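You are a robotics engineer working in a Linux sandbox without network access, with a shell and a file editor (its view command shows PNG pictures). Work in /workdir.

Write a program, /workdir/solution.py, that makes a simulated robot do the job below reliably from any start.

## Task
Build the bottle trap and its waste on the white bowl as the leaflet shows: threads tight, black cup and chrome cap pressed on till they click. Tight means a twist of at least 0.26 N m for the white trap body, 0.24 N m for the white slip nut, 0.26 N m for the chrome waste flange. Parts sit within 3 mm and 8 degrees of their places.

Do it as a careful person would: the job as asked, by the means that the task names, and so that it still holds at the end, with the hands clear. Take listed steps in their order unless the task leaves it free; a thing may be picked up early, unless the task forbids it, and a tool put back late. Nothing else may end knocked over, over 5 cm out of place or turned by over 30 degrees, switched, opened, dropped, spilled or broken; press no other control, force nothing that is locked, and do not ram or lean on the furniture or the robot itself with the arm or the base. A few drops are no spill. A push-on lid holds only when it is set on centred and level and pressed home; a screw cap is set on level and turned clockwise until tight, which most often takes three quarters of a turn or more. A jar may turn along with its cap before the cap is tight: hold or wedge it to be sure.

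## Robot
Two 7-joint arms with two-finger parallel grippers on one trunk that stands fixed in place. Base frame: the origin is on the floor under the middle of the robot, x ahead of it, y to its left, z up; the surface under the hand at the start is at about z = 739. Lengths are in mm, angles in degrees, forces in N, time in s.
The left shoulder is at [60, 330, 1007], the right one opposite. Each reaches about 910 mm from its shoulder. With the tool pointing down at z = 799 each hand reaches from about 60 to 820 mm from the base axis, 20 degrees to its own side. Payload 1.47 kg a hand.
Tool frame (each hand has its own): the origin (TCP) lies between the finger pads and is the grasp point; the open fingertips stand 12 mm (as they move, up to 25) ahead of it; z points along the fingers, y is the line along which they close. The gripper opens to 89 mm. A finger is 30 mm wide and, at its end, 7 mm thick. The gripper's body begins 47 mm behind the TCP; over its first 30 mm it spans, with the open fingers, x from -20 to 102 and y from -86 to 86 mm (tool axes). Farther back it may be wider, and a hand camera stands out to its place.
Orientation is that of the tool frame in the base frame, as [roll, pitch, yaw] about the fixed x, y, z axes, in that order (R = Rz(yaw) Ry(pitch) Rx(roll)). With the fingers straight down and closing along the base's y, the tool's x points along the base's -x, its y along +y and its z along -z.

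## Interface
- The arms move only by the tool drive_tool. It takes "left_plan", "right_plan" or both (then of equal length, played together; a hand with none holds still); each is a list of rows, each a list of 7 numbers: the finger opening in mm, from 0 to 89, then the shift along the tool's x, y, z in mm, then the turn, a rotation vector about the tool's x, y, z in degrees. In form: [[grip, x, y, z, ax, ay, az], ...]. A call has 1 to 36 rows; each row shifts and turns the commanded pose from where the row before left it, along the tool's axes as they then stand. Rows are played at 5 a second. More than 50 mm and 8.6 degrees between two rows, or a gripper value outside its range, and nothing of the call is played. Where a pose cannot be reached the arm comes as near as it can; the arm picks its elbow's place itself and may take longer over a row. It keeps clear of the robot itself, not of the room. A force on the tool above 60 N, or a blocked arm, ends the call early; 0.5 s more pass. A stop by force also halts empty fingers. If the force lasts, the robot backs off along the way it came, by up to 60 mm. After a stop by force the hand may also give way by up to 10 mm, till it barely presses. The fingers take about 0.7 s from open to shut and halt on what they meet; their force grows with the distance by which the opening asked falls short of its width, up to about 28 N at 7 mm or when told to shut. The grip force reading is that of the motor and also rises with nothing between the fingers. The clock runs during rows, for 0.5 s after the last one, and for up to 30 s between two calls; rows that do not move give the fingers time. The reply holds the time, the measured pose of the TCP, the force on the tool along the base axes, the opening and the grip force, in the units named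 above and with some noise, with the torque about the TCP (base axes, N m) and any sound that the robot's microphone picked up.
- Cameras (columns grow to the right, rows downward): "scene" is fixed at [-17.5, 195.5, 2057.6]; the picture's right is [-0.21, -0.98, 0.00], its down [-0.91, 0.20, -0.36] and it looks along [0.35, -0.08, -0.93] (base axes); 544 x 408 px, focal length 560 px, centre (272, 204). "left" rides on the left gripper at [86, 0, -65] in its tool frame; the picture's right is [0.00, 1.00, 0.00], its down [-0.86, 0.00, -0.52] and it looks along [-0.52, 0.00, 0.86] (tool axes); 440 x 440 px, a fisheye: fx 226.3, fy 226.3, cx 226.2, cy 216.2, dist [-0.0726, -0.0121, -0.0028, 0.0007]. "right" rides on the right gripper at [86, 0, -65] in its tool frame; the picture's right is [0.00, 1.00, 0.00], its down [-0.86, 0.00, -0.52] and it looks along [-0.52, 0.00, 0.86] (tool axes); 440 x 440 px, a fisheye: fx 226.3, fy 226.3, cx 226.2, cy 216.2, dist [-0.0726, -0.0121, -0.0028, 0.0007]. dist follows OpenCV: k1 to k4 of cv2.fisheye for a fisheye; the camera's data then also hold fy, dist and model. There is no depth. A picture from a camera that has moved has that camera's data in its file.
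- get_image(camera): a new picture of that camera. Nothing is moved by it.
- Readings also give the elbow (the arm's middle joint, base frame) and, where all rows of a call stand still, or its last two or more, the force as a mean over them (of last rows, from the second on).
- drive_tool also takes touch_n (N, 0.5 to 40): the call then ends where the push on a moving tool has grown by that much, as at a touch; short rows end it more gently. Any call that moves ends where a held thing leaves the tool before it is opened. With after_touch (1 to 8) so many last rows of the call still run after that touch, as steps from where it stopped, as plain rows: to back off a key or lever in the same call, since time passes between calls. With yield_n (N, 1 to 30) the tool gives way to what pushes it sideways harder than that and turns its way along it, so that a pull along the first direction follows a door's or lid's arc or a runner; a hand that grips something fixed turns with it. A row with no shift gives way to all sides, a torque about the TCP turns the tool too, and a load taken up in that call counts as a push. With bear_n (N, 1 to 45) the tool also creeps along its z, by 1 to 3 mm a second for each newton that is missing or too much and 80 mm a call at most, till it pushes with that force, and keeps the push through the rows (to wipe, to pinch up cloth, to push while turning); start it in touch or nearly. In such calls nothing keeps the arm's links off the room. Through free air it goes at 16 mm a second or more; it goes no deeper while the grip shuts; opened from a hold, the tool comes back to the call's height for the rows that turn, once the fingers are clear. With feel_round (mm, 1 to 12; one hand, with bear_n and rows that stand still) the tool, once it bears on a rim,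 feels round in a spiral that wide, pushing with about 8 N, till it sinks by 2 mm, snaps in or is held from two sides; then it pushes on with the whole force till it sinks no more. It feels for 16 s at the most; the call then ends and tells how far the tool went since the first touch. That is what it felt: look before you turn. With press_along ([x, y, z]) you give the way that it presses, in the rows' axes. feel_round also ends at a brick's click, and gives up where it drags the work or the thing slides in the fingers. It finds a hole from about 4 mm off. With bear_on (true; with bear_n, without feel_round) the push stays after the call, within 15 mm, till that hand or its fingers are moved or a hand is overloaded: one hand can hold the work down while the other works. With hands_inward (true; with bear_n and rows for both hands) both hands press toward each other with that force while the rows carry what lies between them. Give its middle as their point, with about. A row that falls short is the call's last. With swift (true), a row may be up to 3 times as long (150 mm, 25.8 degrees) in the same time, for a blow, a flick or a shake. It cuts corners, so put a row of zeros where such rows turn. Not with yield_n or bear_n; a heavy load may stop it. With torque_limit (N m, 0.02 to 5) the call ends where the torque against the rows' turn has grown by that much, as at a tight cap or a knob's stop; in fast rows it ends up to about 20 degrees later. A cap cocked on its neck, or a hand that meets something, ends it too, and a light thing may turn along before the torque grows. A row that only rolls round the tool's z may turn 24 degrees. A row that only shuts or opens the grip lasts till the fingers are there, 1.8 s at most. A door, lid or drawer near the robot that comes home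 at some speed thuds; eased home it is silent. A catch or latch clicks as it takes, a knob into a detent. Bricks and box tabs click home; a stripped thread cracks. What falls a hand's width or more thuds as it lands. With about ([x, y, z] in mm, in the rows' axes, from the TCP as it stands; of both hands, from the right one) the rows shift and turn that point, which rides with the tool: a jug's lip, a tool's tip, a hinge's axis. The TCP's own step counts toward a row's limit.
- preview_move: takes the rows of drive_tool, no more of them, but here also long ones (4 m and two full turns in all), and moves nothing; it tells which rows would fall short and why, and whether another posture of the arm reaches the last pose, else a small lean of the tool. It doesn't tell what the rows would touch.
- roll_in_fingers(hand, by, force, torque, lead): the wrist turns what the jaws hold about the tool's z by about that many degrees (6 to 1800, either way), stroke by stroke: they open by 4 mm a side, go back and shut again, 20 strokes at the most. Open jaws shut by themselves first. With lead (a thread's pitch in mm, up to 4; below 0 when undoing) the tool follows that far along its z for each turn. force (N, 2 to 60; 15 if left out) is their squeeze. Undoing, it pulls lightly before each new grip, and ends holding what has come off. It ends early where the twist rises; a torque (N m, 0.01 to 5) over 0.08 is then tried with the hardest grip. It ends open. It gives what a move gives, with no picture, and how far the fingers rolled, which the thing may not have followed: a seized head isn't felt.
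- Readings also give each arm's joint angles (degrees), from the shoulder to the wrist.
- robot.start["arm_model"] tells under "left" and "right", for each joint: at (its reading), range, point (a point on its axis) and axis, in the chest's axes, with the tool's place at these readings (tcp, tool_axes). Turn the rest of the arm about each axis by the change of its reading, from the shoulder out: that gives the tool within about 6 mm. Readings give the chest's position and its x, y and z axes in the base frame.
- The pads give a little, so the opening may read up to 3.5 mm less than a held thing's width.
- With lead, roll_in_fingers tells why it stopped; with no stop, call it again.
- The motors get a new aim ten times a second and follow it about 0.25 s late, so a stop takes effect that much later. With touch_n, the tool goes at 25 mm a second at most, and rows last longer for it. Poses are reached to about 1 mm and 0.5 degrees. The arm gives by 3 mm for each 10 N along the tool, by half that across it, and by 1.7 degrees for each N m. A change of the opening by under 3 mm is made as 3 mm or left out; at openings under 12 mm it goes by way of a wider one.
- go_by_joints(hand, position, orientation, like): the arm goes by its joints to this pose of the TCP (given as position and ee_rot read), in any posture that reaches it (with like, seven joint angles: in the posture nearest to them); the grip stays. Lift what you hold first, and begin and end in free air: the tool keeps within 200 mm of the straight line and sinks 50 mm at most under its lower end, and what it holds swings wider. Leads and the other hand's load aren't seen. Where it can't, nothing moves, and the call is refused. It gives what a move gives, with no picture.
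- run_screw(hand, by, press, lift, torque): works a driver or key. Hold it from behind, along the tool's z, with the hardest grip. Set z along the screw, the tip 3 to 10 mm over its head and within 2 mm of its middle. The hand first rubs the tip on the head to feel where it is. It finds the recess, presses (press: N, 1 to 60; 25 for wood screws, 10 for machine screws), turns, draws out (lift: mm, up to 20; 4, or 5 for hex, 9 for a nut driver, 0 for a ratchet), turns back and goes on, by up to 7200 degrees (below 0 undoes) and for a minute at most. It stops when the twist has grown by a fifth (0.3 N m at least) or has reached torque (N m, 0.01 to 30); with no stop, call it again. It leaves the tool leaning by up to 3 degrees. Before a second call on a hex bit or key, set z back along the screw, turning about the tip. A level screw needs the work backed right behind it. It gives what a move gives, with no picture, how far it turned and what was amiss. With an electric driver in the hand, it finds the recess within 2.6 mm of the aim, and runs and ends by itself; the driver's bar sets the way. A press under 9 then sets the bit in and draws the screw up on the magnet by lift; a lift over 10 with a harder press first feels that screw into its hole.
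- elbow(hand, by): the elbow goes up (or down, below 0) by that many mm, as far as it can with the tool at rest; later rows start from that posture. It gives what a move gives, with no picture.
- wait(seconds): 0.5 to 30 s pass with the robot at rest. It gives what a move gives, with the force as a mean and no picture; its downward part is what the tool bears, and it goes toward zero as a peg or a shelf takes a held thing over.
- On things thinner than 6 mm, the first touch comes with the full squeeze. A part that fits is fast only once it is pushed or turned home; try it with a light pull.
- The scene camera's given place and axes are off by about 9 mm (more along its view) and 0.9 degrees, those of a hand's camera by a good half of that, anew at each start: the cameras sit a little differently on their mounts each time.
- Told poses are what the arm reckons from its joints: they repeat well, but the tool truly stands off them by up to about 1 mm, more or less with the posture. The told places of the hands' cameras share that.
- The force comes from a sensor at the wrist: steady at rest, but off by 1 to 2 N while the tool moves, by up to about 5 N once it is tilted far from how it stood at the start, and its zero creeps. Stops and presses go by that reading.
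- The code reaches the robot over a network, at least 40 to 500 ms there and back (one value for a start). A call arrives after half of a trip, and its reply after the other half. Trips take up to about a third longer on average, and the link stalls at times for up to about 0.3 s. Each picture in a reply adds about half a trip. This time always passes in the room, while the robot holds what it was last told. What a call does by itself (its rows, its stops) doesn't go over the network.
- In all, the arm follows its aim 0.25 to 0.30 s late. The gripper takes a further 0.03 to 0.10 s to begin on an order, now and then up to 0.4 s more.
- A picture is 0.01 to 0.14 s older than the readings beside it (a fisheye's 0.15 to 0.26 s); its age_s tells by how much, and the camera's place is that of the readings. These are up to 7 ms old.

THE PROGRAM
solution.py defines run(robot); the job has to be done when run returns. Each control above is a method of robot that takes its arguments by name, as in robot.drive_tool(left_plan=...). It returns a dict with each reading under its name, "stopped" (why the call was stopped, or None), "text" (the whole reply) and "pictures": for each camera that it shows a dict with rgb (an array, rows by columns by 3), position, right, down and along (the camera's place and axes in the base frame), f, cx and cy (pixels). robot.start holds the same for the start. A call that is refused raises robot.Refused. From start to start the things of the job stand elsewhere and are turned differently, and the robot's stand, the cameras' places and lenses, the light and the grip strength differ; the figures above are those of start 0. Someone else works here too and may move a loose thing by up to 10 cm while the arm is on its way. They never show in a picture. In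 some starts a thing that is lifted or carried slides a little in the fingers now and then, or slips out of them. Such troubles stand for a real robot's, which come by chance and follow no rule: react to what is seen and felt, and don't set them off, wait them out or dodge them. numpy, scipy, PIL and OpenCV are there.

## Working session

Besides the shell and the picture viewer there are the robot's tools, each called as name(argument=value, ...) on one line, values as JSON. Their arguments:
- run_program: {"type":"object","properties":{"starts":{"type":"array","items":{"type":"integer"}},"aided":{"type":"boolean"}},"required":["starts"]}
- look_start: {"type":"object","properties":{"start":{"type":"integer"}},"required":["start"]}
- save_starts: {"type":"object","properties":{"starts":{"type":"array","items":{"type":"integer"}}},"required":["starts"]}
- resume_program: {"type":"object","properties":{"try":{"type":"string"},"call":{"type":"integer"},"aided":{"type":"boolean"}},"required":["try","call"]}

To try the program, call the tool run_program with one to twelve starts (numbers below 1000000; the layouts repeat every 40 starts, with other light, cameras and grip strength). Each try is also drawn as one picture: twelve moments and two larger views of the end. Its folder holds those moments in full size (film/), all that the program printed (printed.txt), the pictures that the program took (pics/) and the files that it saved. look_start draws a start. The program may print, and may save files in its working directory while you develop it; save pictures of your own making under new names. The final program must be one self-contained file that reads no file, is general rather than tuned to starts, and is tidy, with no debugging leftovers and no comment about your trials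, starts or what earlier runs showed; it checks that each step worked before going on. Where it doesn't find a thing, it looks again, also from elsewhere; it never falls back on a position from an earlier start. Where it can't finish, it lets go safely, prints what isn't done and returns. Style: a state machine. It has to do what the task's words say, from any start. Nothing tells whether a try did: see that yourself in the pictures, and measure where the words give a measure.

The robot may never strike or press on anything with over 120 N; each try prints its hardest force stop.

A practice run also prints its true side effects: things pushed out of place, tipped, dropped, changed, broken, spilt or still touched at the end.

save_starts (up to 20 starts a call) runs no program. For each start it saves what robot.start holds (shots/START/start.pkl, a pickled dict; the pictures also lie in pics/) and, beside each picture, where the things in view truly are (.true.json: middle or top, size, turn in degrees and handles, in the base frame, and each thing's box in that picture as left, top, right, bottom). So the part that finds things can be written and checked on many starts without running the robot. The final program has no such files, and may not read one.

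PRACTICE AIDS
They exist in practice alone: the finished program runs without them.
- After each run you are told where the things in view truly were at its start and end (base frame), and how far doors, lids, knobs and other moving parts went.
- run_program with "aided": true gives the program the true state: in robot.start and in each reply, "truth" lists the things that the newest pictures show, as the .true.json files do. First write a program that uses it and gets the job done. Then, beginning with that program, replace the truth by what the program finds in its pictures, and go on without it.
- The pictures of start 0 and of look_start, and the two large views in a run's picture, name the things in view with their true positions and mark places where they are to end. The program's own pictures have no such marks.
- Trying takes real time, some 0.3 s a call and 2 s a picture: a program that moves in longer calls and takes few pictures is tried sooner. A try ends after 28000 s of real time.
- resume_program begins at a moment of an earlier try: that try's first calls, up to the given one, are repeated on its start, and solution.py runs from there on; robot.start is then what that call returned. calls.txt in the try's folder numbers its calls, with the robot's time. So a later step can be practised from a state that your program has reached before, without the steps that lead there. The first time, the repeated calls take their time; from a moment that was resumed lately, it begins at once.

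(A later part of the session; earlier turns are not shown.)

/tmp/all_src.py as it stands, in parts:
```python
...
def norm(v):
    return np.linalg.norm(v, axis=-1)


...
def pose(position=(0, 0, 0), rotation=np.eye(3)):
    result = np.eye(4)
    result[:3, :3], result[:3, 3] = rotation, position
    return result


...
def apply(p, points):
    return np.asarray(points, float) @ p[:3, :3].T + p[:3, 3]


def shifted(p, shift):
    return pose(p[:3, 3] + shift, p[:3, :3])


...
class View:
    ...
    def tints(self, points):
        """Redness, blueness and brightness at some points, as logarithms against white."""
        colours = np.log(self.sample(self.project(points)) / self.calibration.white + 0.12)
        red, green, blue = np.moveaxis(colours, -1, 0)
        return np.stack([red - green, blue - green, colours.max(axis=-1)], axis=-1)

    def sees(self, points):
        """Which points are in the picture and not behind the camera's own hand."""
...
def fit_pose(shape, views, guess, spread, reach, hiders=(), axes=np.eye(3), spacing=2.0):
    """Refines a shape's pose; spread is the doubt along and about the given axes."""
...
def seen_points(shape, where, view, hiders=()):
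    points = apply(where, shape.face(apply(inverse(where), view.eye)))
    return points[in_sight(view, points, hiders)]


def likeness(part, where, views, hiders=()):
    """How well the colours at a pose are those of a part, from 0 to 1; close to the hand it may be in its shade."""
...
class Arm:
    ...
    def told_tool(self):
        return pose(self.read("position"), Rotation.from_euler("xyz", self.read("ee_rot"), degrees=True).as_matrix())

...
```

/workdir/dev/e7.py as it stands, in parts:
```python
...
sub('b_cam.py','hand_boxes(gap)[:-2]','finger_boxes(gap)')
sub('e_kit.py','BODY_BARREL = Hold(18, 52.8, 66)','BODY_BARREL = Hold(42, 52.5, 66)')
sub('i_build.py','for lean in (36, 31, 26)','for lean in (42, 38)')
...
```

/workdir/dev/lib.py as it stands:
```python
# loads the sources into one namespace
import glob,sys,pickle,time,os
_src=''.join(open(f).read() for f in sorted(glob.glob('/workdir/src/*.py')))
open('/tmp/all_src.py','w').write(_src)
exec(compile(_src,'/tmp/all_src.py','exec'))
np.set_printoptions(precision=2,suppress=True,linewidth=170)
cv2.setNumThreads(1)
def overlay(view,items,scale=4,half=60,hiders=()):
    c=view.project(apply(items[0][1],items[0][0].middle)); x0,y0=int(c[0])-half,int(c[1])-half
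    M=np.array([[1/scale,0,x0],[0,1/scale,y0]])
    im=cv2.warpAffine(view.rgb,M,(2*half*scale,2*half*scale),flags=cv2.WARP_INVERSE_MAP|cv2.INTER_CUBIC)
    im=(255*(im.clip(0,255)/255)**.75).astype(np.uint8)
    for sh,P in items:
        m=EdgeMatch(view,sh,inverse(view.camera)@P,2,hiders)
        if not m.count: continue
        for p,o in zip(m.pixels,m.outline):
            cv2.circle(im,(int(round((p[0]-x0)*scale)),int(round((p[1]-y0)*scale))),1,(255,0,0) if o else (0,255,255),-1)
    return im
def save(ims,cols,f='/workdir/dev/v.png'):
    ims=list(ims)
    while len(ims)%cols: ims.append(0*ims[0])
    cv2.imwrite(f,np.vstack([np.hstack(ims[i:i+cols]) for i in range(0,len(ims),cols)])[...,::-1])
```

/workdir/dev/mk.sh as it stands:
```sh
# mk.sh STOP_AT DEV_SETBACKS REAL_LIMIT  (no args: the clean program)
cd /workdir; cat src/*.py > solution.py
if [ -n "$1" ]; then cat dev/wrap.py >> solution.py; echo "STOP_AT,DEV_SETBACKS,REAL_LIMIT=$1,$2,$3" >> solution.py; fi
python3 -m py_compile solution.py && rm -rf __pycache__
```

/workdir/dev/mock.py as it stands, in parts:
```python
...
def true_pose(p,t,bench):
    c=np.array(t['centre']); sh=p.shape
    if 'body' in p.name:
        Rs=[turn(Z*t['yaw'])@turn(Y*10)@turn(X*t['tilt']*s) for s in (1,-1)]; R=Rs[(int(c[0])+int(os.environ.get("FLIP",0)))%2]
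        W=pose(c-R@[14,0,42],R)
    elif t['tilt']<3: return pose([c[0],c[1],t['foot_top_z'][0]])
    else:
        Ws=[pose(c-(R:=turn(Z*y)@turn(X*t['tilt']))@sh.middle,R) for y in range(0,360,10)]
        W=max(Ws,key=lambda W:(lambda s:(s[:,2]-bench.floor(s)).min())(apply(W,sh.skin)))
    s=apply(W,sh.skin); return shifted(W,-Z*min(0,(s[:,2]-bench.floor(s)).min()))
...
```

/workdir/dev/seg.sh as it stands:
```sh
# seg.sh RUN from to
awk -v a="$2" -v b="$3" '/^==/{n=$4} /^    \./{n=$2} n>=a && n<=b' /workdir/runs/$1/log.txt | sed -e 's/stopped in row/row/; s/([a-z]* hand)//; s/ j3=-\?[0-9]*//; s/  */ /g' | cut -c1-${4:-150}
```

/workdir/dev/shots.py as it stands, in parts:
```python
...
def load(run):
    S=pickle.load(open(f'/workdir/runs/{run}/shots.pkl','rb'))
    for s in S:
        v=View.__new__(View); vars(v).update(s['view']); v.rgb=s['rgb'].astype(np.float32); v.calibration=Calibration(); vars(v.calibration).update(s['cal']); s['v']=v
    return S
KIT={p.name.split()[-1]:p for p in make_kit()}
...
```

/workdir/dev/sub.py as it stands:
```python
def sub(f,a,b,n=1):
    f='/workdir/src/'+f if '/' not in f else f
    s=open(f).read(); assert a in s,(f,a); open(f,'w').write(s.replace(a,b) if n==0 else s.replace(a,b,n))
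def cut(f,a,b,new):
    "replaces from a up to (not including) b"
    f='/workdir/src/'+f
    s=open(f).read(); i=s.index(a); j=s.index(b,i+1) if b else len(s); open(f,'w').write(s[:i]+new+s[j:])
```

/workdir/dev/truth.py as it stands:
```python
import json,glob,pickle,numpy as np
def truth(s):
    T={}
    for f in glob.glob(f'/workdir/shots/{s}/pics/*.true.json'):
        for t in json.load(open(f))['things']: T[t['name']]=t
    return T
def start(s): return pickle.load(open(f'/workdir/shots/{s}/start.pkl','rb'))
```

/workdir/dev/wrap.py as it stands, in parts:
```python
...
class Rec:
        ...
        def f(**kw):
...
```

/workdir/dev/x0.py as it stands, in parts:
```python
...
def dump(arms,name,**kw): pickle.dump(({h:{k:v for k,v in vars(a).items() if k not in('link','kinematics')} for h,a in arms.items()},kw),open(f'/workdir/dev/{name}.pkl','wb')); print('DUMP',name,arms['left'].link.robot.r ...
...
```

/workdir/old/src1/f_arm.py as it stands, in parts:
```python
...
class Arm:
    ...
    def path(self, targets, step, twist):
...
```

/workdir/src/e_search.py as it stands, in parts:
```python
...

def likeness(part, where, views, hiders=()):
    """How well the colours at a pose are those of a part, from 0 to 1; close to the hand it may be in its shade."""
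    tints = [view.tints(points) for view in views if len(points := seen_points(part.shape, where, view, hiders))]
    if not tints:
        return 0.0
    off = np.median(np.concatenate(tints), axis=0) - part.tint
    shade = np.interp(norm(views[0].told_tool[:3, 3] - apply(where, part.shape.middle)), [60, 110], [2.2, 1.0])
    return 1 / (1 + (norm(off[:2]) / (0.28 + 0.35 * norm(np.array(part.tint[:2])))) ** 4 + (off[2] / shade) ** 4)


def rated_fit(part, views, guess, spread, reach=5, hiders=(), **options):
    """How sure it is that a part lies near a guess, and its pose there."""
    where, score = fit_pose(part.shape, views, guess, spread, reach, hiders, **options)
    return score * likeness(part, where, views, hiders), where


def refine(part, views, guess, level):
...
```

```bash
cd /workdir/dev; cat t22.py; cat shots.py | head -40; cat ../src/b_cam.py; sed -n 130,240p ../src/e_search.py
```

```text
# scores of all CHECK views with hiders
from shots import *
import glob,collections
D=collections.defaultdict(list)
for d in sorted(glob.glob('/workdir/runs/'+sys.argv[1])):
    S=load(d.split('/')[-1]); ss=[s for s in S if s['state'] in('check',)]
    for a,b in zip(ss[::2],ss[1::2]):
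        K=list(KIT.values()); p=KIT[a['part'].split()[-1]]; P=a['poses']; st=K[:K.index(p)]
        hid=[(q.shape,P[q.name]) for q in st]; hi=max(st,key=lambda q:q.home+q.shape.height)
        if p.name.endswith('body'): continue
        sc,W=rated_fit(p,[a['v'],b['v']],pose([*P[hi.name][:2,3],a['level']+p.home]),(1.5,1.5,3,2,2,0),5,hid)
        D[p.name].append('%.2f(%.2f)'%(sc,likeness(p,W,[a['v'],b['v']],hid)))
for k,v in D.items(): print(k,*v)
from lib import *
def load(run):
    S=pickle.load(open(f'/workdir/runs/{run}/shots.pkl','rb'))
    for s in S:
        v=View.__new__(View); vars(v).update(s['view']); v.rgb=s['rgb'].astype(np.float32); v.calibration=Calibration(); vars(v.calibration).update(s['cal']); s['v']=v
    return S
KIT={p.name.split()[-1]:p for p in make_kit()}
if __name__=='__main__':
    S=load(sys.argv[1])
    if len(sys.argv)==2:
        for i,s in enumerate(S): print(i,s['n'],s['state'],s['part'] and s['part'].split()[-1],s['arm'][0],end='; ')
    else:
        ims=[S[int(i)]['rgb'] for i in sys.argv[2:]]; save(ims,min(3,len(ims)))
# ----------------------------------------------------------------- cameras

class Calibration:
    """How an arm and its camera differ from what the robot tells of them."""

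    def __init__(self):
        self.mount, self.offset, self.white = np.eye(4), np.zeros(3), None


class View:
    """A picture of a hand's fisheye camera, with the pose and the opening of that hand."""

    def __init__(self, picture, told_tool, gap, calibration):
        self.rgb = np.asarray(picture["rgb"], np.float32)
        axes = np.column_stack([picture[k] for k in ("right", "down", "along")])
        self.told = pose(picture["position"], Rotation.from_matrix(axes).as_matrix())
        self.told_tool, self.calibration = told_tool, calibration
        self.fingers = finger_boxes(gap) + [[-2, -1, -1], [2, 1, 1]]
        self.centre = np.array([picture["cx"], picture["cy"]])
        self.angles = np.linspace(0, 1.3, 600)
        self.radii = picture["f"] * self.angles * np.polyval([*picture["dist"][::-1], 1], self.angles ** 2)

    @property
    def camera(self):
        return shifted(self.told, self.calibration.offset) @ self.calibration.mount

    @property
    def eye(self):
        return self.camera[:3, 3]

    def pixels(self, local):
        """Pixels of points that are given in the camera's frame."""
        off_axis = np.hypot(local[..., 0], local[..., 1]) + 1e-9
        radius = np.interp(np.arctan2(off_axis, local[..., 2]), self.angles, self.radii)
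        return self.centre + local[..., :2] * (radius / off_axis)[..., None]

    def project(self, points):
        return self.pixels(apply(inverse(self.camera), points))

    def rays(self, pixels):
        angles = np.interp(norm(pixels - self.centre), self.radii, self.angles)[:, None]
        return np.hstack([unit(pixels - self.centre) * np.sin(angles), np.cos(angles)]) @ self.camera[:3, :3].T

    def sample(self, pixels, image=None, interpolation=cv2.INTER_LINEAR):
        """Colours at an array of pixels with one or two leading axes."""
        image = self.rgb if image is None else image
        grid = pixels.astype(np.float32).reshape(-1, pixels.shape[-2], 2)
        values = cv2.remap(image, grid, None, interpolation, borderMode=cv2.BORDER_REPLICATE)
        return values.reshape(pixels.shape[:-1] + image.shape[2:])

    def tints(self, points):
        """Redness, blueness and brightness at some points, as logarithms against white."""
        colours = np.log(self.sample(self.project(points)) / self.calibration.white + 0.12)
        red, green, blue = np.moveaxis(colours, -1, 0)
        return np.stack([red - green, blue - green, colours.max(axis=-1)], axis=-1)

    def sees(self, points):
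        """Which points are in the picture and not behind the camera's own hand."""
        pixels = self.project(points)
        seen = (norm(pixels - self.centre) < 206) & (pixels[..., 1] < 362)
        to_tool = inverse(shifted(self.told_tool, self.calibration.offset))
        eye = apply(to_tool, self.eye)
        rays = apply(to_tool, points[seen]) - eye + 1e-9
        free = np.ones(len(rays), bool)
        for box in self.fingers:
            reach = (box - eye)[:, None] / rays
            enter, leave = reach.min(axis=0).max(axis=1), reach.max(axis=0).min(axis=1)
            free &= (enter > leave) | (enter > 1) | (leave < 0)
        seen[seen] = free
        return seen


def nearest(views, point, count):
    return sorted(views, key=lambda view: norm(view.eye - point))[:count]


    for score, row, where in sorted(options, key=first, reverse=True):
        if site_of(parts[row], where, sites) is None:
            sites.append(apply(where, parts[row].shape.middle))
        cell = row, site_of(parts[row], where, sites)
        if cell[1] >= len(taken) and cell not in poses:
            scores[cell], poses[cell] = score ** 2, where
    return {parts[cell[0]]: poses[cell] for cell in zip(*linear_sum_assignment(scores, True)) if cell in poses}


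def find_outlet(views, seat, hiders):
    """How sure it is that the outlet of a body is seen, and its direction."""
    shape, to_cameras = Shape(Lathe(OUTLET.section)), [inverse(view.camera) for view in views]

    def fitted(yaw):
        x, score = fit_edges([(view, shape) for view in views],
                             lambda x: to_cameras @ seat @ pose(x[:3], turn(Z * (yaw + x[3]))) @ OUTLET.frame,
                             (0.3, 0.3, 2, 8), 5, hiders, 3.0)
        return score, yaw + x[3]

    return max(map(fitted, range(0, 360, 12)))


def find_bowl(bowl, view, near):
    """Where the bowl's foot seems to be in a view whose camera is not calibrated yet, or None."""
    edge_map = EdgeMap([view], near - [35, 35, 24], near + [35, 35, 81])
    fits = [rated_fit(bowl, [view], guess, (6, 6, 9, 0, 0, 0), hiders=[(HOLDER, guess)])
            for _, guess in edge_map.candidates(bowl.shape, 0, near[2] + np.arange(-24, 25, 3))]
    score, where = max(((score / (1 + ((where[2, 3] - near[2]) / 30) ** 6), where) for score, where in fits), key=first)
    return where[:3, 3] if score > POSSIBLE else None


def guess_mount(views, feet):
    """Shifts a camera on its mount so that most places where it sees the bowl agree; returns that place."""
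    rows = np.vstack([np.hstack([np.eye(3), -view.told[:3, :3]]) for view in views] + [0.2 * np.eye(6)[3:]])
    targets, weights = np.concatenate([*feet, np.zeros(3)]), np.ones(len(rows))
    for _ in range(20):
        x = np.linalg.lstsq(rows * weights[:, None], targets * weights, rcond=None)[0]
        weights[:-3] = np.repeat(1 / np.hypot(1, norm((rows @ x - targets)[:-3].reshape(-1, 3)) / 3), 3)
    views[0].calibration.mount = pose(x[3:])
    return x[:3]


def fit_mount(bowl, views, foot, height_doubt):
    """Calibrates a camera on the bowl; returns how sure that is, and the bowl's foot."""
    calibration, spread = views[0].calibration, [9, 9, 9, 1, 1, 1, 9, 9, height_doubt]

    def layout(x):
        return [inverse(view.camera @ pose(x[:3], turn(x[3:6]))) @ pose(foot + x[6:]) for view in views]

    for reach in (9, 7, 5):
        x, score = fit_edges([(view, bowl.shape) for view in views], layout, spread, reach, [(HOLDER, pose(foot))])
        calibration.mount, foot = calibration.mount @ pose(x[:3], turn(x[3:6])), foot + x[6:]
    colours = np.concatenate([view.sample(view.project(points)) for view in views
                              if len(points := seen_points(bowl.shape, pose(foot), view))])
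    calibration.white = np.percentile(colours, 75, axis=0)
    return score, foot


def find_board(views, level):
    """The pose of the dark, bluish board at some level."""
    cell = 4
    points = np.dstack(np.meshgrid(np.arange(20, 1060, cell), np.arange(-600, 600, cell), level))
    shades = [np.where(view.sees(points), view.tints(points) @ [-1, 1, -0.5], np.nan) for view in views]
    shade = np.ma.median(np.ma.masked_invalid(shades), axis=0).filled(np.nan)
    slopes = cv2.GaussianBlur(np.nan_to_num(np.dstack(np.gradient(shade))).clip(-0.25, 0.25), None, 1.2)
    offsets = np.dstack(np.meshgrid(np.arange(-280, 281, cell), np.arange(-368, 369, cell), 0))

    def fitted(yaw):
        inside = np.all(np.abs(offsets @ turn(Z * yaw))[..., :2] < BOARD_HALF, axis=2)
        scores = cv2.matchTemplate(np.float32(slopes), np.dstack(np.gradient(np.float32(inside))), cv2.TM_CCORR)
        corner = np.unravel_index(scores.argmax(), scores.shape)
        return scores.max(), pose(points[corner] - offsets[0, 0], turn(Z * yaw))

    return max(map(fitted, np.arange(-112, -68, 0.4)), key=first)[1]


def find_leaflet(views, board):
    """Points of the leaflet that leans behind the board: the plane in which the views agree on its print."""
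    width, length, slope = 420, 328, 54
    inks = [cv2.GaussianBlur(cv2.morphologyEx(np.log(view.rgb.mean(axis=2) + 30), cv2.MORPH_BLACKHAT,
                                              np.ones((7, 7))), None, 0.8).clip(0, 0.3) for view in views]
    marks = [np.argwhere((ink > 0.12) & (ink >= cv2.dilate(ink, np.ones((2, 2)))))[:, ::-1] for ink in inks]
    rays = [view.rays(pixels) for view, pixels in zip(views, marks)]
    rays = [ray[view.sees(view.eye + 400 * ray) & (ray @ board[:3, 1] > 0)] for view, ray in zip(views, rays)]

    def agreement(yaw, distance):
        sheet = board @ pose([0, distance, -BOARD_THICKNESS], turn(Z * yaw) @ turn(X * slope))
        places, weights = [], []
        for view, ray in zip(views, rays):
            eye, ray = apply(inverse(sheet), view.eye), ray @ sheet[:3, :3]
            local = eye - ray * (eye[2] / np.minimum(ray[:, 2:], -1e-3))
            local = np.vstack([local[(np.abs(local[:, 0]) < width) & (np.abs(local[:, 1] - 170) < 150)], Y * length])
            places.append(local[:, 0])
            weights.append(np.median([other.sample(other.project(apply(sheet, local)), ink)
                                      for other, ink in zip(views, inks) if other is not view], axis=0))
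        printed = np.concatenate(places)[np.concatenate(weights) > 0.12]
        return len(printed), printed, sheet

    count, printed, sheet = max((agreement(yaw, BOARD_HALF[1] + gap) for yaw in np.arange(-24, 25, 1.5)
                                 for gap in range(-10, 160, 4)), key=first)
    middles = np.arange(-200, 201, 5)
    covered = np.array([np.sum(np.abs(printed - middle) < width / 2) for middle in middles])
    possible = middles[covered >= 0.98 * covered.max()]
    grid = np.mgrid[possible[0] - width / 2:possible[-1] + width / 2 + 12:12, 0:length + 12:12, 0:1]
    return apply(sheet, grid.reshape(3, -1).T)
```

```bash
cd /workdir/dev; export OMP_NUM_THREADS=1; python3 t22.py '03[12]*' | cut -c1-330; cat > t26.py <<'EOF'
from shots import *
ims=[]
def show(run,n0,n1,load=False):
    for s in globals()['load'](run):
        if n0<=s['n']<=n1:
            K=list(KIT.values()); p=KIT[s['part'].split()[-1]]; v=s['v']; t=s['T'][p.name]; P=s['poses']; st=K[:K.index(p)]
            hid=[] if load else [(q.shape,P[q.name]) for q in st]
            G=shifted(v.told_tool,v.calibration.offset)@s['load'] if load else pose([*t['centre'][:2],t['foot_top_z'][0]])
            W,sc=fit_pose(p.shape,[v],G,(1,1,1,1,1,0),4,hid); pts=seen_points(p.shape,W,v,hid)
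            print(run,s['n'],p.name,'edge %.2f like %.2f'%(sc,likeness(p,W,[v],hid)),len(pts),np.median(v.tints(pts),axis=0),t['centre'],t['tilt'],apply(G,p.shape.middle))
            ims.append(overlay(v,[(p.shape,W)],3,60,hid))
show('032_start12',678,683); show('032_start29',133,136,1); show('032_start29',162,165,1); show('032_start21',472,475,1); show('032_start21',680,683,1)
save(ims,3)
EOF
python3 t26.py
```

```text
green bowl seal 0.86(0.97) 0.91(1.00) 0.86(1.00) 0.90(0.98) 0.81(0.88) 0.87(0.97) 0.82(1.00) 0.84(0.95) 0.88(0.96) 0.90(0.99) 0.88(0.98) 0.80(0.88) 0.79(0.94) 0.90(0.99) 0.89(0.99) 0.86(1.00) 0.89(0.98) 0.86(0.94) 0.90(0.99) 0.89(0.98) 0.77(0.86) 0.91(0.99) 0.86(0.96) 0.92(1.00)
grey inlet pipe 0.87(1.00) 0.88(0.99) 0.87(1.00) 0.78(0.98) 0.84(0.99) 0.82(0.98) 0.86(0.99) 0.40(0.81) 0.86(1.00) 0.83(0.97) 0.86(0.98) 0.84(0.99) 0.83(0.98) 0.82(0.95) 0.86(1.00) 0.86(1.00) 0.78(0.98) 0.86(0.99) 0.87(1.00) 0.81(1.00) 0.87(1.00)
blue cone washer 0.81(0.89) 0.62(0.66) 0.83(0.94) 0.72(0.85) 0.76(0.85) 0.84(0.95) 0.73(0.82) 0.60(0.69) 0.79(0.87) 0.71(0.77) 0.86(0.94) 0.84(0.95) 0.77(0.91) 0.80(0.90) 0.76(0.86) 0.75(0.87) 0.79(0.88)
white slip nut 0.81(1.00) 0.84(1.00) 0.77(1.00) 0.77(1.00) 0.86(1.00) 0.87(1.00) 0.77(1.00) 0.78(0.99) 0.82(1.00) 0.83(0.99) 0.81(1.00) 0.85(1.00) 0.88(0.99) 0.85(0.99) 0.72(1.00) 0.75(1.00) 0.82(1.00) 0.79(1.00) 0.83(1.00) 0.84(1.00) 0.83(1.00) 0.86(1.00) 0.84(1.00) 0.80(1.00) 0.80(1.00) 0.79(1.00) 0.83(1.00) 0.82(1.00) 0.78(1.
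black waste cup 0.86(0.99) 0.84(1.00) 0.88(1.00) 0.76(1.00) 0.85(0.97) 0.82(1.00) 0.87(0.98) 0.76(0.99) 0.85(0.99) 0.85(0.97) 0.83(1.00) 0.82(1.00) 0.78(0.95) 0.83(0.94) 0.89(1.00) 0.87(1.00) 0.86(1.00)
yellow basin gasket 0.87(0.97) 0.92(1.00) 0.89(0.96) 0.76(0.89) 0.90(1.00) 0.91(0.99) 0.87(1.00) 0.84(0.99) 0.91(0.99) 0.91(1.00) 0.89(1.00) 0.90(0.99) 0.85(0.91) 0.83(0.91) 0.89(1.00) 0.60(0.67) 0.91(1.00)
chrome waste flange 0.85(1.00) 0.82(0.99) 0.82(1.00) 0.76(0.99) 0.83(0.99) 0.79(1.00) 0.82(0.98) 0.78(0.98) 0.78(0.92) 0.78(0.93) 0.80(1.00) 0.85(1.00) 0.77(0.98) 0.79(0.98) 0.77(1.00) 0.87(1.00)
teal hair catcher 0.73(0.96) 0.84(0.99) 0.78(0.95) 0.77(0.99) 0.70(0.86) 0.75(0.90) 0.62(0.83) 0.30(0.45) 0.31(0.50) 0.35(0.49) 0.56(0.73) 0.70(0.94) 0.67(0.85) 0.60(0.85) 0.52(0.81) 0.46(0.62) 0.75(0.96) 0.71(0.98) 0.73(0.90)
chrome waste cap 0.79(1.00) 0.87(1.00) 0.80(1.00) 0.83(1.00) 0.77(1.00) 0.86(1.00) 0.80(1.00) 0.83(1.00) 0.83(1.00) 0.87(1.00) 0.84(1.00) 0.75(1.00) 0.85(1.00) 0.72(1.00) 0.79(1.00)
032_start12 680 teal hair catcher edge 0.65 like 0.68 29 [-1.27 -0.1  -0.68] [531.0, -26.0, 975.0] 0 [531. -26. 975.]
032_start12 683 teal hair catcher edge 0.63 like 0.39 30 [-1.46 -0.1  -0.51] [531.0, -26.0, 975.0] 0 [531. -26. 975.]
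032_start29 136 green bowl seal edge 0.84 like 0.56 20 [-0.9  -0.68 -0.31] [477.0, 76.0, 819.0] 1 [476.25  76.04 818.23]
032_start29 165 green bowl seal edge 0.86 like 0.46 20 [-0.9  -0.74 -0.5 ] [477.0, 76.0, 819.0] 1 [476.04  75.98 818.65]
032_start21 475 black waste cup edge 0.73 like 0.35 39 [ 0.23 -0.21 -1.06] [446.0, 73.0, 988.0] 1 [446.    72.42 988.4 ]
032_start21 683 teal hair catcher edge 0.75 like 0.43 29 [-0.31 -0.19 -0.54] [447.0, 72.0, 1029.0] 0 [ 446.26   72.11 1029.49]
```

View /workdir/dev/v.png

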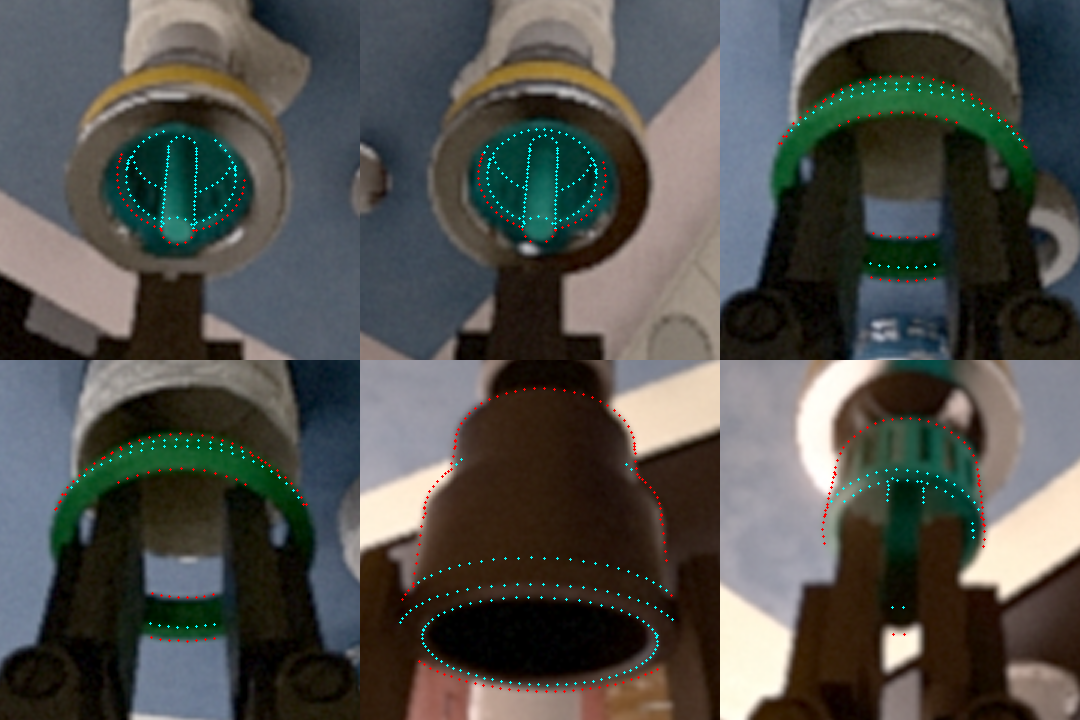

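```bash
cd /workdir/dev; export OMP_NUM_THREADS=1; cat > t27.py <<'EOF'
from shots import *
import glob,collections
D=collections.defaultdict(list); K=list(KIT.values())
for d in sorted(glob.glob('/workdir/runs/'+sys.argv[1])):
    run=d.split('/')[-1]
    if not os.path.exists(d+'/shots.pkl'): continue
    for s in load(run):
        v=s['v']; P=s['poses']; p=KIT[s['part'].split()[-1]] if s['part'] else None
        def add(ctx,p,W,hid=()):
            pts=seen_points(p.shape,W,v,hid)
            if len(pts)>8: D[p.name.split()[-1],ctx].append((run,s['n'],np.median(v.tints(pts),axis=0),norm(v.told_tool[:3,3]-apply(W,p.shape.middle))))
        tp=lambda p:(t:=s['T'].get(p.name)) and t['tilt']<3 and p.shape.is_round and [pose([*t['centre'][:2],t['foot_top_z'][0]])]
        if s['state']=='survey':
            for q in K[K.index(p):]:
                if (W:=tp(q)) and v.sees(apply(W[0],q.shape.skin)).mean()>.9 and norm(v.eye-W[0][:3,3])<290: add('survey',q,W[0])
        elif s['load'] is not None:
            G=shifted(v.told_tool,v.calibration.offset)@s['load']
            if p.name.endswith('body') or norm(apply(G,p.shape.middle)-s['T'][p.name]['centre'])<2.5: add('held',p,G)
        elif s['state'] in('locate','grasp') and (W:=tp(p)) and W[0][2,3]<s['level']+5: add('near',p,W[0])
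        elif s['state']=='check' and (W:=tp(p)): add('stack',p,W[0],[(q.shape,P[q.name]) for q in K[:K.index(p)]])
pickle.dump(dict(D),open('/tmp/tints.pkl','wb'))
for k in sorted(D,key=lambda k:(list(KIT).index(k[0]),k[1])):
    A=np.array([x[2] for x in D[k]]); q=np.percentile(A,[0,5,50,95,100],axis=0).T
    print('%-8s%-7s%4d'%(*k,len(A)),KIT[k[0]].tint,*q)
EOF
python3 t27.py '0[23][0-29]*' | cut -c1-170
```

```text
Traceback (most recent call last):
  File "/workdir/dev/t27.py", line 14, in <module>
    for q in K[K.index(p):]:
               ~~~~~~~^^^
ValueError: None is not in list
```

```bash
cd /workdir/dev; export OMP_NUM_THREADS=1; sed -i "s/if s\['part'\] else None/if s['part'] else K[1]/" t27.py; python3 t27.py '0[23][0-29]*' | cut -c1-170
```

```text
seal    held     85 (-0.6, -0.3, -0.25) [-1.13 -0.89 -0.65 -0.35 -0.13] [-0.81 -0.74 -0.41 -0.17  0.16] [-0.96 -0.79 -0.52 -0.13  0.03]
seal    near    100 (-0.6, -0.3, -0.25) [-1.03 -0.97 -0.67 -0.35 -0.31] [-0.47 -0.43 -0.28 -0.11  0.07] [-0.97 -0.87 -0.52 -0.23 -0.06]
seal    stack    80 (-0.6, -0.3, -0.25) [-0.82 -0.79 -0.57 -0.38 -0.21] [-0.7  -0.62 -0.44 -0.28 -0.26] [-0.8  -0.71 -0.52 -0.35 -0.13]
seal    survey   71 (-0.6, -0.3, -0.25) [-0.97 -0.88 -0.56 -0.41 -0.37] [-0.36 -0.34 -0.21 -0.13 -0.12] [-0.67 -0.62 -0.35 -0.16 -0.09]
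body    held     75 (0, 0, 0.3) [-0.01 -0.    0.03  0.08  0.12] [-0.16 -0.1  -0.05 -0.01  0.  ] [-1.01 -0.59 -0.02  0.46  0.55]
pipe    held     69 (0, 0.05, -0.35) [-0.07 -0.04  0.01  0.06  0.08] [-0.11 -0.09 -0.01  0.05  0.07] [-0.93 -0.81 -0.31 -0.05  0.1 ]
pipe    near    126 (0, 0.05, -0.35) [-0.12 -0.08 -0.02  0.03  0.06] [-0.06 -0.04  0.03  0.09  0.13] [-1.04 -0.75 -0.39 -0.08  0.08]
pipe    stack    52 (0, 0.05, -0.35) [-0.03 -0.02  0.01  0.06  0.07] [-0.12 -0.08 -0.02  0.03  0.04] [-0.74 -0.63 -0.31  0.09  0.17]
pipe    survey  128 (0, 0.05, -0.35) [-0.25 -0.11 -0.03  0.01  0.03] [-0.04 -0.01  0.05  0.11  0.24] [-1.57 -0.77 -0.35  0.04  0.14]
washer  held     42 (-0.48, 0.4, -0.1) [-0.7  -0.55 -0.35 -0.18 -0.14] [0.13 0.19 0.32 0.42 0.47] [-0.74 -0.67 -0.27  0.12  0.23]
washer  near    128 (-0.48, 0.4, -0.1) [-0.92 -0.83 -0.61 -0.34 -0.24] [0.3  0.35 0.43 0.52 0.53] [-0.7  -0.58 -0.19  0.1   0.33]
washer  stack    34 (-0.48, 0.4, -0.1) [-0.58 -0.47 -0.27 -0.11 -0.06] [0.12 0.15 0.24 0.4  0.41] [-0.73 -0.45 -0.25  0.16  0.18]
washer  survey  174 (-0.48, 0.4, -0.1) [-0.98 -0.79 -0.43 -0.04 -0.  ] [0.   0.05 0.35 0.45 0.49] [-0.61 -0.39 -0.09  0.24  0.32]
nut     held     34 (0, 0, 0.2) [-0.02 -0.01  0.02  0.05  0.06] [-0.14 -0.13 -0.04  0.    0.01] [-0.27 -0.24 -0.05  0.21  0.3 ]
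nut     near     47 (0, 0, 0.2) [-0.05 -0.03  0.    0.02  0.03] [-0.09 -0.08 -0.01  0.01  0.02] [-0.35 -0.24  0.05  0.3   0.34]
nut     stack    66 (0, 0, 0.2) [-0.01  0.    0.02  0.04  0.05] [-0.09 -0.08 -0.04 -0.    0.01] [-0.15 -0.03  0.18  0.44  0.61]
nut     survey  156 (0, 0, 0.2) [-0.04 -0.03 -0.    0.03  0.04] [-0.06 -0.03  0.    0.03  0.06] [-0.23 -0.03  0.21  0.43  0.54]
cup     held     35 (0, 0.05, -1.15) [-0.05 -0.04  0.04  0.17  0.22] [-0.21 -0.13 -0.01  0.06  0.11] [-1.8  -1.73 -1.38 -1.07 -0.83]
cup     near     59 (0, 0.05, -1.15) [-0.05 -0.04  0.    0.08  0.1 ] [-0.22 -0.06  0.    0.08  0.1 ] [-1.89 -1.8  -1.47 -1.15 -0.97]
cup     stack    34 (0, 0.05, -1.15) [-0.02 -0.01  0.03  0.12  0.15] [-0.11 -0.1  -0.02  0.04  0.07] [-1.46 -1.44 -1.1  -0.89 -0.7 ]
cup     survey  179 (0, 0.05, -1.15) [-0.21 -0.09  0.    0.11  0.28] [-0.27 -0.14  0.04  0.16  0.21] [-1.81 -1.63 -1.31 -0.96  0.27]
gasket  held     34 (0.2, -1, 0.2) [0.13 0.14 0.21 0.27 0.31] [-1.54 -1.52 -1.13 -0.74 -0.5 ] [-0.62 -0.36  0.05  0.28  0.47]
gasket  near     59 (0.2, -1, 0.2) [0.12 0.14 0.19 0.26 0.31] [-1.64 -1.43 -1.05 -0.72 -0.61] [-0.36 -0.13  0.06  0.24  0.43]
gasket  stack    34 (0.2, -1, 0.2) [0.14 0.15 0.21 0.29 0.32] [-1.61 -1.51 -1.15 -0.79 -0.74] [-0.1  -0.06  0.11  0.4   0.43]
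gasket  survey  148 (0.2, -1, 0.2) [-0.2   0.13  0.18  0.27  0.3 ] [-1.39 -1.26 -0.94 -0.67  0.19] [-0.28 -0.07  0.15  0.39  0.68]
flange  held     38 (0, 0.05, -0.3) [-0.09 -0.06  0.03  0.09  0.12] [-0.14 -0.11 -0.01  0.1   0.19] [-0.6  -0.53 -0.34 -0.08  0.07]
flange  near     51 (0, 0.05, -0.3) [-0.11 -0.09 -0.04  0.    0.03] [0.   0.02 0.06 0.13 0.13] [-1.01 -0.72 -0.46 -0.18 -0.05]
flange  stack    32 (0, 0.05, -0.3) [-0.02 -0.01  0.03  0.06  0.07] [-0.12 -0.1  -0.02  0.02  0.03] [-1.03 -0.81 -0.35  0.06  0.1 ]
flange  survey  155 (0, 0.05, -0.3) [-0.12 -0.09 -0.03  0.01  0.05] [-0.01  0.01  0.05  0.12  0.17] [-1.19 -0.71 -0.33 -0.    0.38]
catcher held     34 (-0.85, 0.13, -0.15) [-1.13 -1.08 -0.78 -0.39 -0.34] [-0.23 -0.18 -0.04  0.12  0.23] [-0.9  -0.87 -0.53 -0.17  0.05]
catcher near     50 (-0.85, 0.13, -0.15) [-1.43 -1.28 -0.91 -0.51 -0.39] [-0.13 -0.11 -0.01  0.17  0.24] [-0.78 -0.74 -0.52 -0.15 -0.1 ]
catcher stack    38 (-0.85, 0.13, -0.15) [-1.53 -1.45 -0.87 -0.51 -0.24] [-0.17 -0.17 -0.07  0.08  0.15] [-1.28 -1.19 -0.86 -0.36 -0.3 ]
catcher survey  172 (-0.85, 0.13, -0.15) [-1.51 -1.23 -0.89 -0.43 -0.16] [-0.11 -0.06  0.03  0.15  0.22] [-0.69 -0.6  -0.37 -0.15  0.02]
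cap     held     32 (0, 0, 0) [-0.03 -0.02  0.02  0.06  0.09] [-0.06 -0.05 -0.01  0.03  0.05] [-0.49 -0.44 -0.2   0.19  0.24]
cap     near     45 (0, 0, 0) [-0.05 -0.04  0.    0.03  0.05] [-0.04 -0.02  0.01  0.05  0.06] [-0.35 -0.29 -0.03  0.15  0.16]
cap     stack    30 (0, 0, 0) [-0.03 -0.01  0.01  0.06  0.06] [-0.05 -0.04 -0.01  0.02  0.03] [-0.26 -0.21 -0.03  0.14  0.17]
cap     survey  166 (0, 0, 0) [-0.06 -0.03  0.01  0.06  0.08] [-0.08 -0.07  0.01  0.04  0.06] [-0.54 -0.43 -0.1   0.25  0.58]
```

```bash
cd /workdir/dev; export OMP_NUM_THREADS=1; cat > t28.py <<'EOF'
from shots import *
D=pickle.load(open('/tmp/tints.pkl','rb'))
NEW=dict(seal=(-.62,-.35,-.45),washer=(-.42,.34,-.15),cup=(0,0,-1.3),catcher=(-.88,0,-.5),gasket=(.2,-1.05,.1),nut=(0,0,.15),cap=(0,0,-.05),flange=(0,0,-.35),pipe=(0,0,-.35),body=(0,0,.3))
def old(k,t,d):
    T=np.array(KIT[k].tint); off=t-T; sh=np.interp(d,[60,110],[2.2,1]); return 1/(1+(norm(off[:2])/(.28+.35*norm(T[:2])))**4+(off[2]/sh)**4)
def new(k,t,d):
    T=np.array(NEW[k]); h=T[:2]; s=np.clip(t[:2]@h/(h@h+1e-6),.65,1.7); sh=np.interp(d,[60,110],[2.2,1])
    return 1/(1+(norm(t[:2]-s*h)/((.28+.1*norm(h))*sh**.5))**4+((t[2]-T[2])/sh)**4)
for k in sorted(D,key=lambda k:(list(KIT).index(k[0]),k[1])):
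    print('%-8s%-7s'%k,*[np.percentile([f(k[0],x[2],x[3]) for x in D[k]],[0,5,50]) for f in(old,new)])
for f in(old,new):
    print(f.__name__,list(NEW))
    for k in NEW:
        if (k,'survey') in D: print('%-8s'%k,np.array([np.median([f(j,x[2],x[3]) for x in D[k,'survey']]) for j in NEW]))
EOF
python3 t28.py | cut -c1-150
```

```text
seal    held    [0.32 0.48 0.95] [0.65 0.89 1.  ]
seal    near    [0.62 0.71 0.98] [0.58 0.77 1.  ]
seal    stack   [0.69 0.83 0.98] [0.93 0.96 1.  ]
seal    survey  [0.77 0.89 0.99] [0.66 0.72 0.99]
body    held    [0.73 0.94 1.  ] [0.86 0.97 1.  ]
pipe    held    [0.91 0.94 1.  ] [0.99 0.99 1.  ]
pipe    near    [0.8  0.97 1.  ] [0.77 0.96 1.  ]
pipe    stack   [0.87 0.93 0.99] [0.93 0.94 1.  ]
pipe    survey  [0.31 0.93 1.  ] [0.27 0.87 0.99]
washer  held    [0.7  0.82 0.99] [0.99 0.99 1.  ]
washer  near    [0.63 0.8  0.99] [0.85 0.95 1.  ]
washer  stack   [0.55 0.59 0.91] [0.85 0.9  0.99]
washer  survey  [0.3  0.41 0.99] [0.46 0.68 0.99]
nut     held    [0.94 0.95 1.  ] [0.99 0.99 1.  ]
nut     near    [0.97 0.99 1.  ] [0.98 0.99 1.  ]
nut     stack   [0.97 0.99 1.  ] [0.96 0.99 1.  ]
nut     survey  [0.97 0.99 1.  ] [0.98 0.99 1.  ]
cup     held    [0.38 0.74 0.99] [0.79 0.95 1.  ]
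cup     near    [0.57 0.83 0.99] [0.84 0.93 1.  ]
cup     stack   [0.8  0.91 1.  ] [0.95 0.98 1.  ]
cup     survey  [0.2  0.52 0.99] [0.14 0.49 0.99]
gasket  held    [0.65 0.7  0.99] [0.98 1.   1.  ]
gasket  near    [0.49 0.82 1.  ] [0.99 1.   1.  ]
gasket  stack   [0.54 0.71 0.99] [1. 1. 1.]
gasket  survey  [0.06 0.91 1.  ] [0.03 0.99 1.  ]
flange  held    [0.84 0.89 0.99] [0.94 0.98 1.  ]
flange  near    [0.97 0.97 1.  ] [0.95 0.97 1.  ]
flange  stack   [0.88 0.91 0.99] [0.98 0.99 1.  ]
flange  survey  [0.62 0.91 1.  ] [0.66 0.87 0.99]
catcher held    [0.48 0.71 0.95] [0.93 0.97 1.  ]
catcher near    [0.45 0.67 0.95] [0.92 0.97 1.  ]
catcher stack   [0.3  0.4  0.86] [0.79 0.95 1.  ]
catcher survey  [0.33 0.69 0.96] [0.31 0.93 1.  ]
cap     held    [0.98 0.99 1.  ] [1. 1. 1.]
cap     near    [1. 1. 1.] [1. 1. 1.]
cap     stack   [1. 1. 1.] [1. 1. 1.]
cap     survey  [0.89 0.96 1.  ] [0.86 0.96 1.  ]
old ['seal', 'washer', 'cup', 'catcher', 'gasket', 'nut', 'cap', 'flange', 'pipe', 'body']
seal     [0.99 0.27 0.05 0.68 0.1  0.05 0.05 0.05 0.05 0.05]
washer   [0.24 0.99 0.08 0.67 0.03 0.06 0.06 0.09 0.09 0.06]
cup      [0.17 0.18 0.99 0.13 0.07 0.16 0.24 0.46 0.51 0.13]
catcher  [0.59 0.4  0.01 0.96 0.03 0.01 0.01 0.01 0.01 0.01]
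gasket   [0.06 0.01 0.01 0.02 1.   0.01 0.01 0.01 0.01 0.01]
nut      [0.26 0.29 0.23 0.17 0.13 1.   1.   0.94 0.91 1.  ]
cap      [0.24 0.29 0.45 0.17 0.13 0.99 1.   0.99 0.99 0.97]
flange   [0.25 0.37 0.68 0.2  0.11 0.92 0.97 1.   1.   0.86]
pipe     [0.26 0.37 0.72 0.2  0.11 0.91 0.98 1.   1.   0.84]
new ['seal', 'washer', 'cup', 'catcher', 'gasket', 'nut', 'cap', 'flange', 'pipe', 'body']
seal     [0.99 0.13 0.04 0.87 0.05 0.05 0.05 0.05 0.05 0.05]
washer   [0.11 0.99 0.05 0.38 0.01 0.06 0.06 0.06 0.06 0.06]
cup      [0.18 0.24 0.99 0.13 0.05 0.18 0.27 0.49 0.49 0.13]
catcher  [0.24 0.14 0.01 1.   0.01 0.01 0.01 0.01 0.01 0.01]
gasket   [0.02 0.   0.01 0.01 1.   0.01 0.01 0.01 0.01 0.01]
nut      [0.24 0.45 0.16 0.14 0.09 1.   1.   0.91 0.91 1.  ]
cap      [0.23 0.45 0.33 0.14 0.08 0.99 1.   0.99 0.99 0.97]
flange   [0.24 0.62 0.52 0.17 0.06 0.94 0.98 0.99 0.99 0.86]
pipe     [0.25 0.63 0.56 0.18 0.06 0.93 0.99 0.99 0.99 0.84]
```

```bash
cd /workdir/dev; export OMP_NUM_THREADS=1; sed -i 's/seal=(-.62,-.35,-.45),washer=(-.42,.34,-.15)/seal=(-.62,-.3,-.45),washer=(-.48,.38,-.15)/' t28.py; python3 t28.py | grep "^seal\|^washer\|^pipe  *\[" | cut -c1-150; cat > /tmp/ed.py <<'EOF'
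from sub import *
cut('e_search.py','def likeness(','def rated_fit','''def likeness(part, where, views, hiders=()):
    """How well the colours at a pose are those of a part, from 0 to 1.

    They may be paler or deeper, and close to the hand the part may be in its shade.
    """
    tints = [view.tints(points) for view in views if len(points := seen_points(part.shape, where, view, hiders))]
    if not tints:
        return 0.0
    seen, hue = np.median(np.concatenate(tints), axis=0), np.array(part.tint[:2])
    depth = np.clip(seen[:2] @ hue / (hue @ hue + 1e-6), 0.65, 1.7)
    shade = np.interp(norm(views[0].told_tool[:3, 3] - apply(where, part.shape.middle)), [60, 110], [2.2, 1.0])
    off_hue = norm(seen[:2] - depth * hue) / (0.28 + 0.1 * norm(hue)) / np.sqrt(shade)
    return 1 / (1 + off_hue ** 4 + ((seen[2] - part.tint[2]) / shade) ** 4)


''')
for a,b in (('(-0.6, -0.3, -0.25)','(-0.62, -0.3, -0.45)'),('(0, 0.05, -0.35)','(0, 0.03, -0.35)'),('(-0.48, 0.4, -0.1)','(-0.48, 0.38, -0.15)'),('(0, 0.05, -1.15)','(0, 0.02, -1.3)'),('(0.2, -1, 0.2)','(0.2, -1.05, 0.1)'),('(0, 0.05, -0.3)','(0, 0.03, -0.35)'),('(-0.85, 0.13, -0.15)','(-0.88, 0, -0.5)')): sub('e_kit.py',a,b)
EOF
PYTHONPATH=. python3 /tmp/ed.py; cd ..; sh dev/seg.sh 032_start21 522 560 150 | grep -v "go<"
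```

```text
seal    held    [0.32 0.48 0.95] [0.7 0.8 1. ]
seal    near    [0.62 0.71 0.98] [0.73 0.85 1.  ]
seal    stack   [0.69 0.83 0.98] [0.85 0.92 0.99]
seal    survey  [0.77 0.89 0.99] [0.8  0.85 1.  ]
washer  held    [0.7  0.82 0.99] [0.98 0.99 1.  ]
washer  near    [0.63 0.8  0.99] [0.89 0.95 1.  ]
washer  stack   [0.55 0.59 0.91] [0.75 0.84 0.99]
washer  survey  [0.3  0.41 0.99] [0.36 0.58 0.99]
seal     [0.99 0.27 0.05 0.68 0.1  0.05 0.05 0.05 0.05 0.05]
washer   [0.24 0.99 0.08 0.67 0.03 0.06 0.06 0.09 0.09 0.06]
pipe     [0.26 0.37 0.72 0.2  0.11 0.91 0.98 1.   1.   0.84]
seal     [1.   0.14 0.04 0.87 0.05 0.05 0.05 0.05 0.05 0.05]
washer   [0.13 0.99 0.05 0.38 0.01 0.06 0.06 0.06 0.06 0.06]
pipe     [0.28 0.51 0.56 0.18 0.06 0.93 0.99 0.99 0.99 0.84]
== choose cup 523 857s real 1850
== locate gasket 523 857s real 1850
 refine gasket 0.92 true [505.0, -194.0, 762.0] z-1 yaw-152 t0 err [-0. -0.2 0.1] t0.0 yaw0
 fit is_at gasket 0.89 moved [-0.2 -0.3 -0. ] true [505.0, -194.0, 762.0] z-1 yaw-152 t0 err [-0.2 -0.5 0.1] t0.0 yaw0
== grasp gasket 531 870s real 1861
 . 532 872s r set_grip<go 1 [ 505.2 -193.9 857. ] F [-0.2 -0.4 0.5] Tz 0.02 g 39.9 
 fit is_at gasket 0.93 moved [-0.1 -0. -0. ] true [505.0, -194.0, 762.0] z-1 yaw-152 t0 err [-0.1 -0.2 0.1] t0.0 yaw0
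 refine gasket 0.92 true [505.0, -194.0, 762.0] z-1 yaw-152 t0 err [-0.1 -0.2 0.1] t0.0 yaw0
 . 536 876s r set_grip<grasp 1 [ 504.9 -193.6 832.9] F [-0.1 0. 0.6] Tz 0.02 g 0.0 
 . 537 879s r reach_in<grasp 10 [ 505.4 -193.9 791.6] F [-0.9 -0.5 1.4] Tz 0.02 g 0.0 row 10 : TOUCH
 . 538 880s r reach_in<grasp 3 [ 505.3 -193.9 791.7] F [-0.2 -0.4 0.3] Tz 0.02 g 0.0 row 3 : TOUCH
GRASP: the right hand has met something on its way
== recover gasket 538 880s real 1878
 . 539 881s r back_out<recover 3 [ 505.1 -193.7 833. ] F [-0.4 -0.6 0.4] Tz 0.02 g 0.0 
== choose gasket 539 881s real 1880
== locate gasket 539 881s real 1880
 refine gasket 0.02 true [490.0, -175.0, 762.0] z-1 yaw-152 t0 err [ 10.5 -15.8 0.1] t0.0 yaw0
 found gasket true [490.0, -175.0, 762.0] z-1 yaw-152 t0 err [ 0.1 -0.5 0.1] t0.0 yaw0
 fit is_at gasket 0.91 moved [-0. 0.1 -0. ] true [490.0, -175.0, 762.0] z-1 yaw-152 t0 err [ 0.1 -0.4 0.1] t0.0 yaw0
== grasp gasket 545 888s real 1888
 . 546 890s r set_grip<go 1 [ 505. -194.1 856.8] F [-0.1 -0.4 0.6] Tz 0.01 g 39.9 
 fit is_at gasket 0.87 moved [ 0. 0.3 -0. ] true [490.0, -175.0, 762.0] z-1 yaw-152 t0 err [ 0.2 -0.2 0.1] t0.0 yaw0
 refine gasket 0.92 true [490.0, -175.0, 762.0] z-1 yaw-152 t0 err [ 0.1 -0.4 0.1] t0.0 yaw0
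 . 550 894s r set_grip<grasp 1 [ 490.2 -175.1 832.8] F [ 0.1 -0.3 0.6] Tz 0.02 g 0.0 
 . 551 897s r reach_in<grasp 10 [ 490.5 -174.8 785.5] F [-0.1 -0.6 0.4] Tz 0.02 g 0.0 
 . 552 898s r set_grip<grasp 1 [ 490.4 -174.9 785.4] F [ 0. -0.6 0.2] Tz 0.02 g 18.6 
 . 553 900s r back_out<grasp 4 [ 490.3 -175.5 833.2] F [ 0.3 -0.6 0.1] Tz 0.01 g 18.2 
 fit see_load gasket 0.90 moved [ 0.1 0.2 -0. ] true [490.0, -175.0, 810.0] z47 yaw-152 t0 err [ 0.1 -0.8 -0.5] t0.2 yaw0
 fit see_load gasket 0.91 moved [ 0.1 0.3 -0.1] true [490.0, -175.0, 810.0] z47 yaw-152 t0 err [ 0.1 -0.7 -0.5] t0.2 yaw0
 fit see_load gasket 0.91 moved [ 0. 0.3 -0.1] true [490.0, -175.0, 810.0] z47 yaw-152 t0 err [ 0.1 -0.7 -0.5] t0.2 yaw0
 load right lean 0 State.SET_ON
== set_on gasket 555 901s real 1900
 fit see_load gasket 0.87 moved [ 0.1 -0.1 0. ] true [447.0, 72.0, 999.0] z236 yaw-152 t0 err [-0.2 -0.3 -0.2] t0.1 yaw0
 fit see_load gasket 0.88 moved [ 0.1 -0.1 -0. ] true [447.0, 72.0, 999.0] z236 yaw-152 t0 err [-0.1 -0.3 -0.2] t0.1 yaw0
 fit see_load gasket 0.88 moved [ 0.1 -0.1 -0. ] true [447.0, 72.0, 999.0] z236 yaw-152 t0 err [-0.1 -0.3 -0.2] t0.1 yaw0
 support 0.84 [ 0.2 -0.5 0. ] true [447.0, 72.0, 954.0] z174 yaw38 t0 err [-0.2 -0.4 0.5] t0.0 yaw0
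```

```bash
cd /workdir; sh dev/mk.sh 12 8 6500; cd dev; OMP_NUM_THREADS=1 python3 mock.py 3
```

```text
3 OK cpu 48 t 1073 calls 709 pics 102 seal:l0 body:l100 W38/2.4/d32 pipe:l20 washer:l45 nut:l10 cup:r-44 gasket:r45 flange:l20 catcher:l30 cap:l20
```

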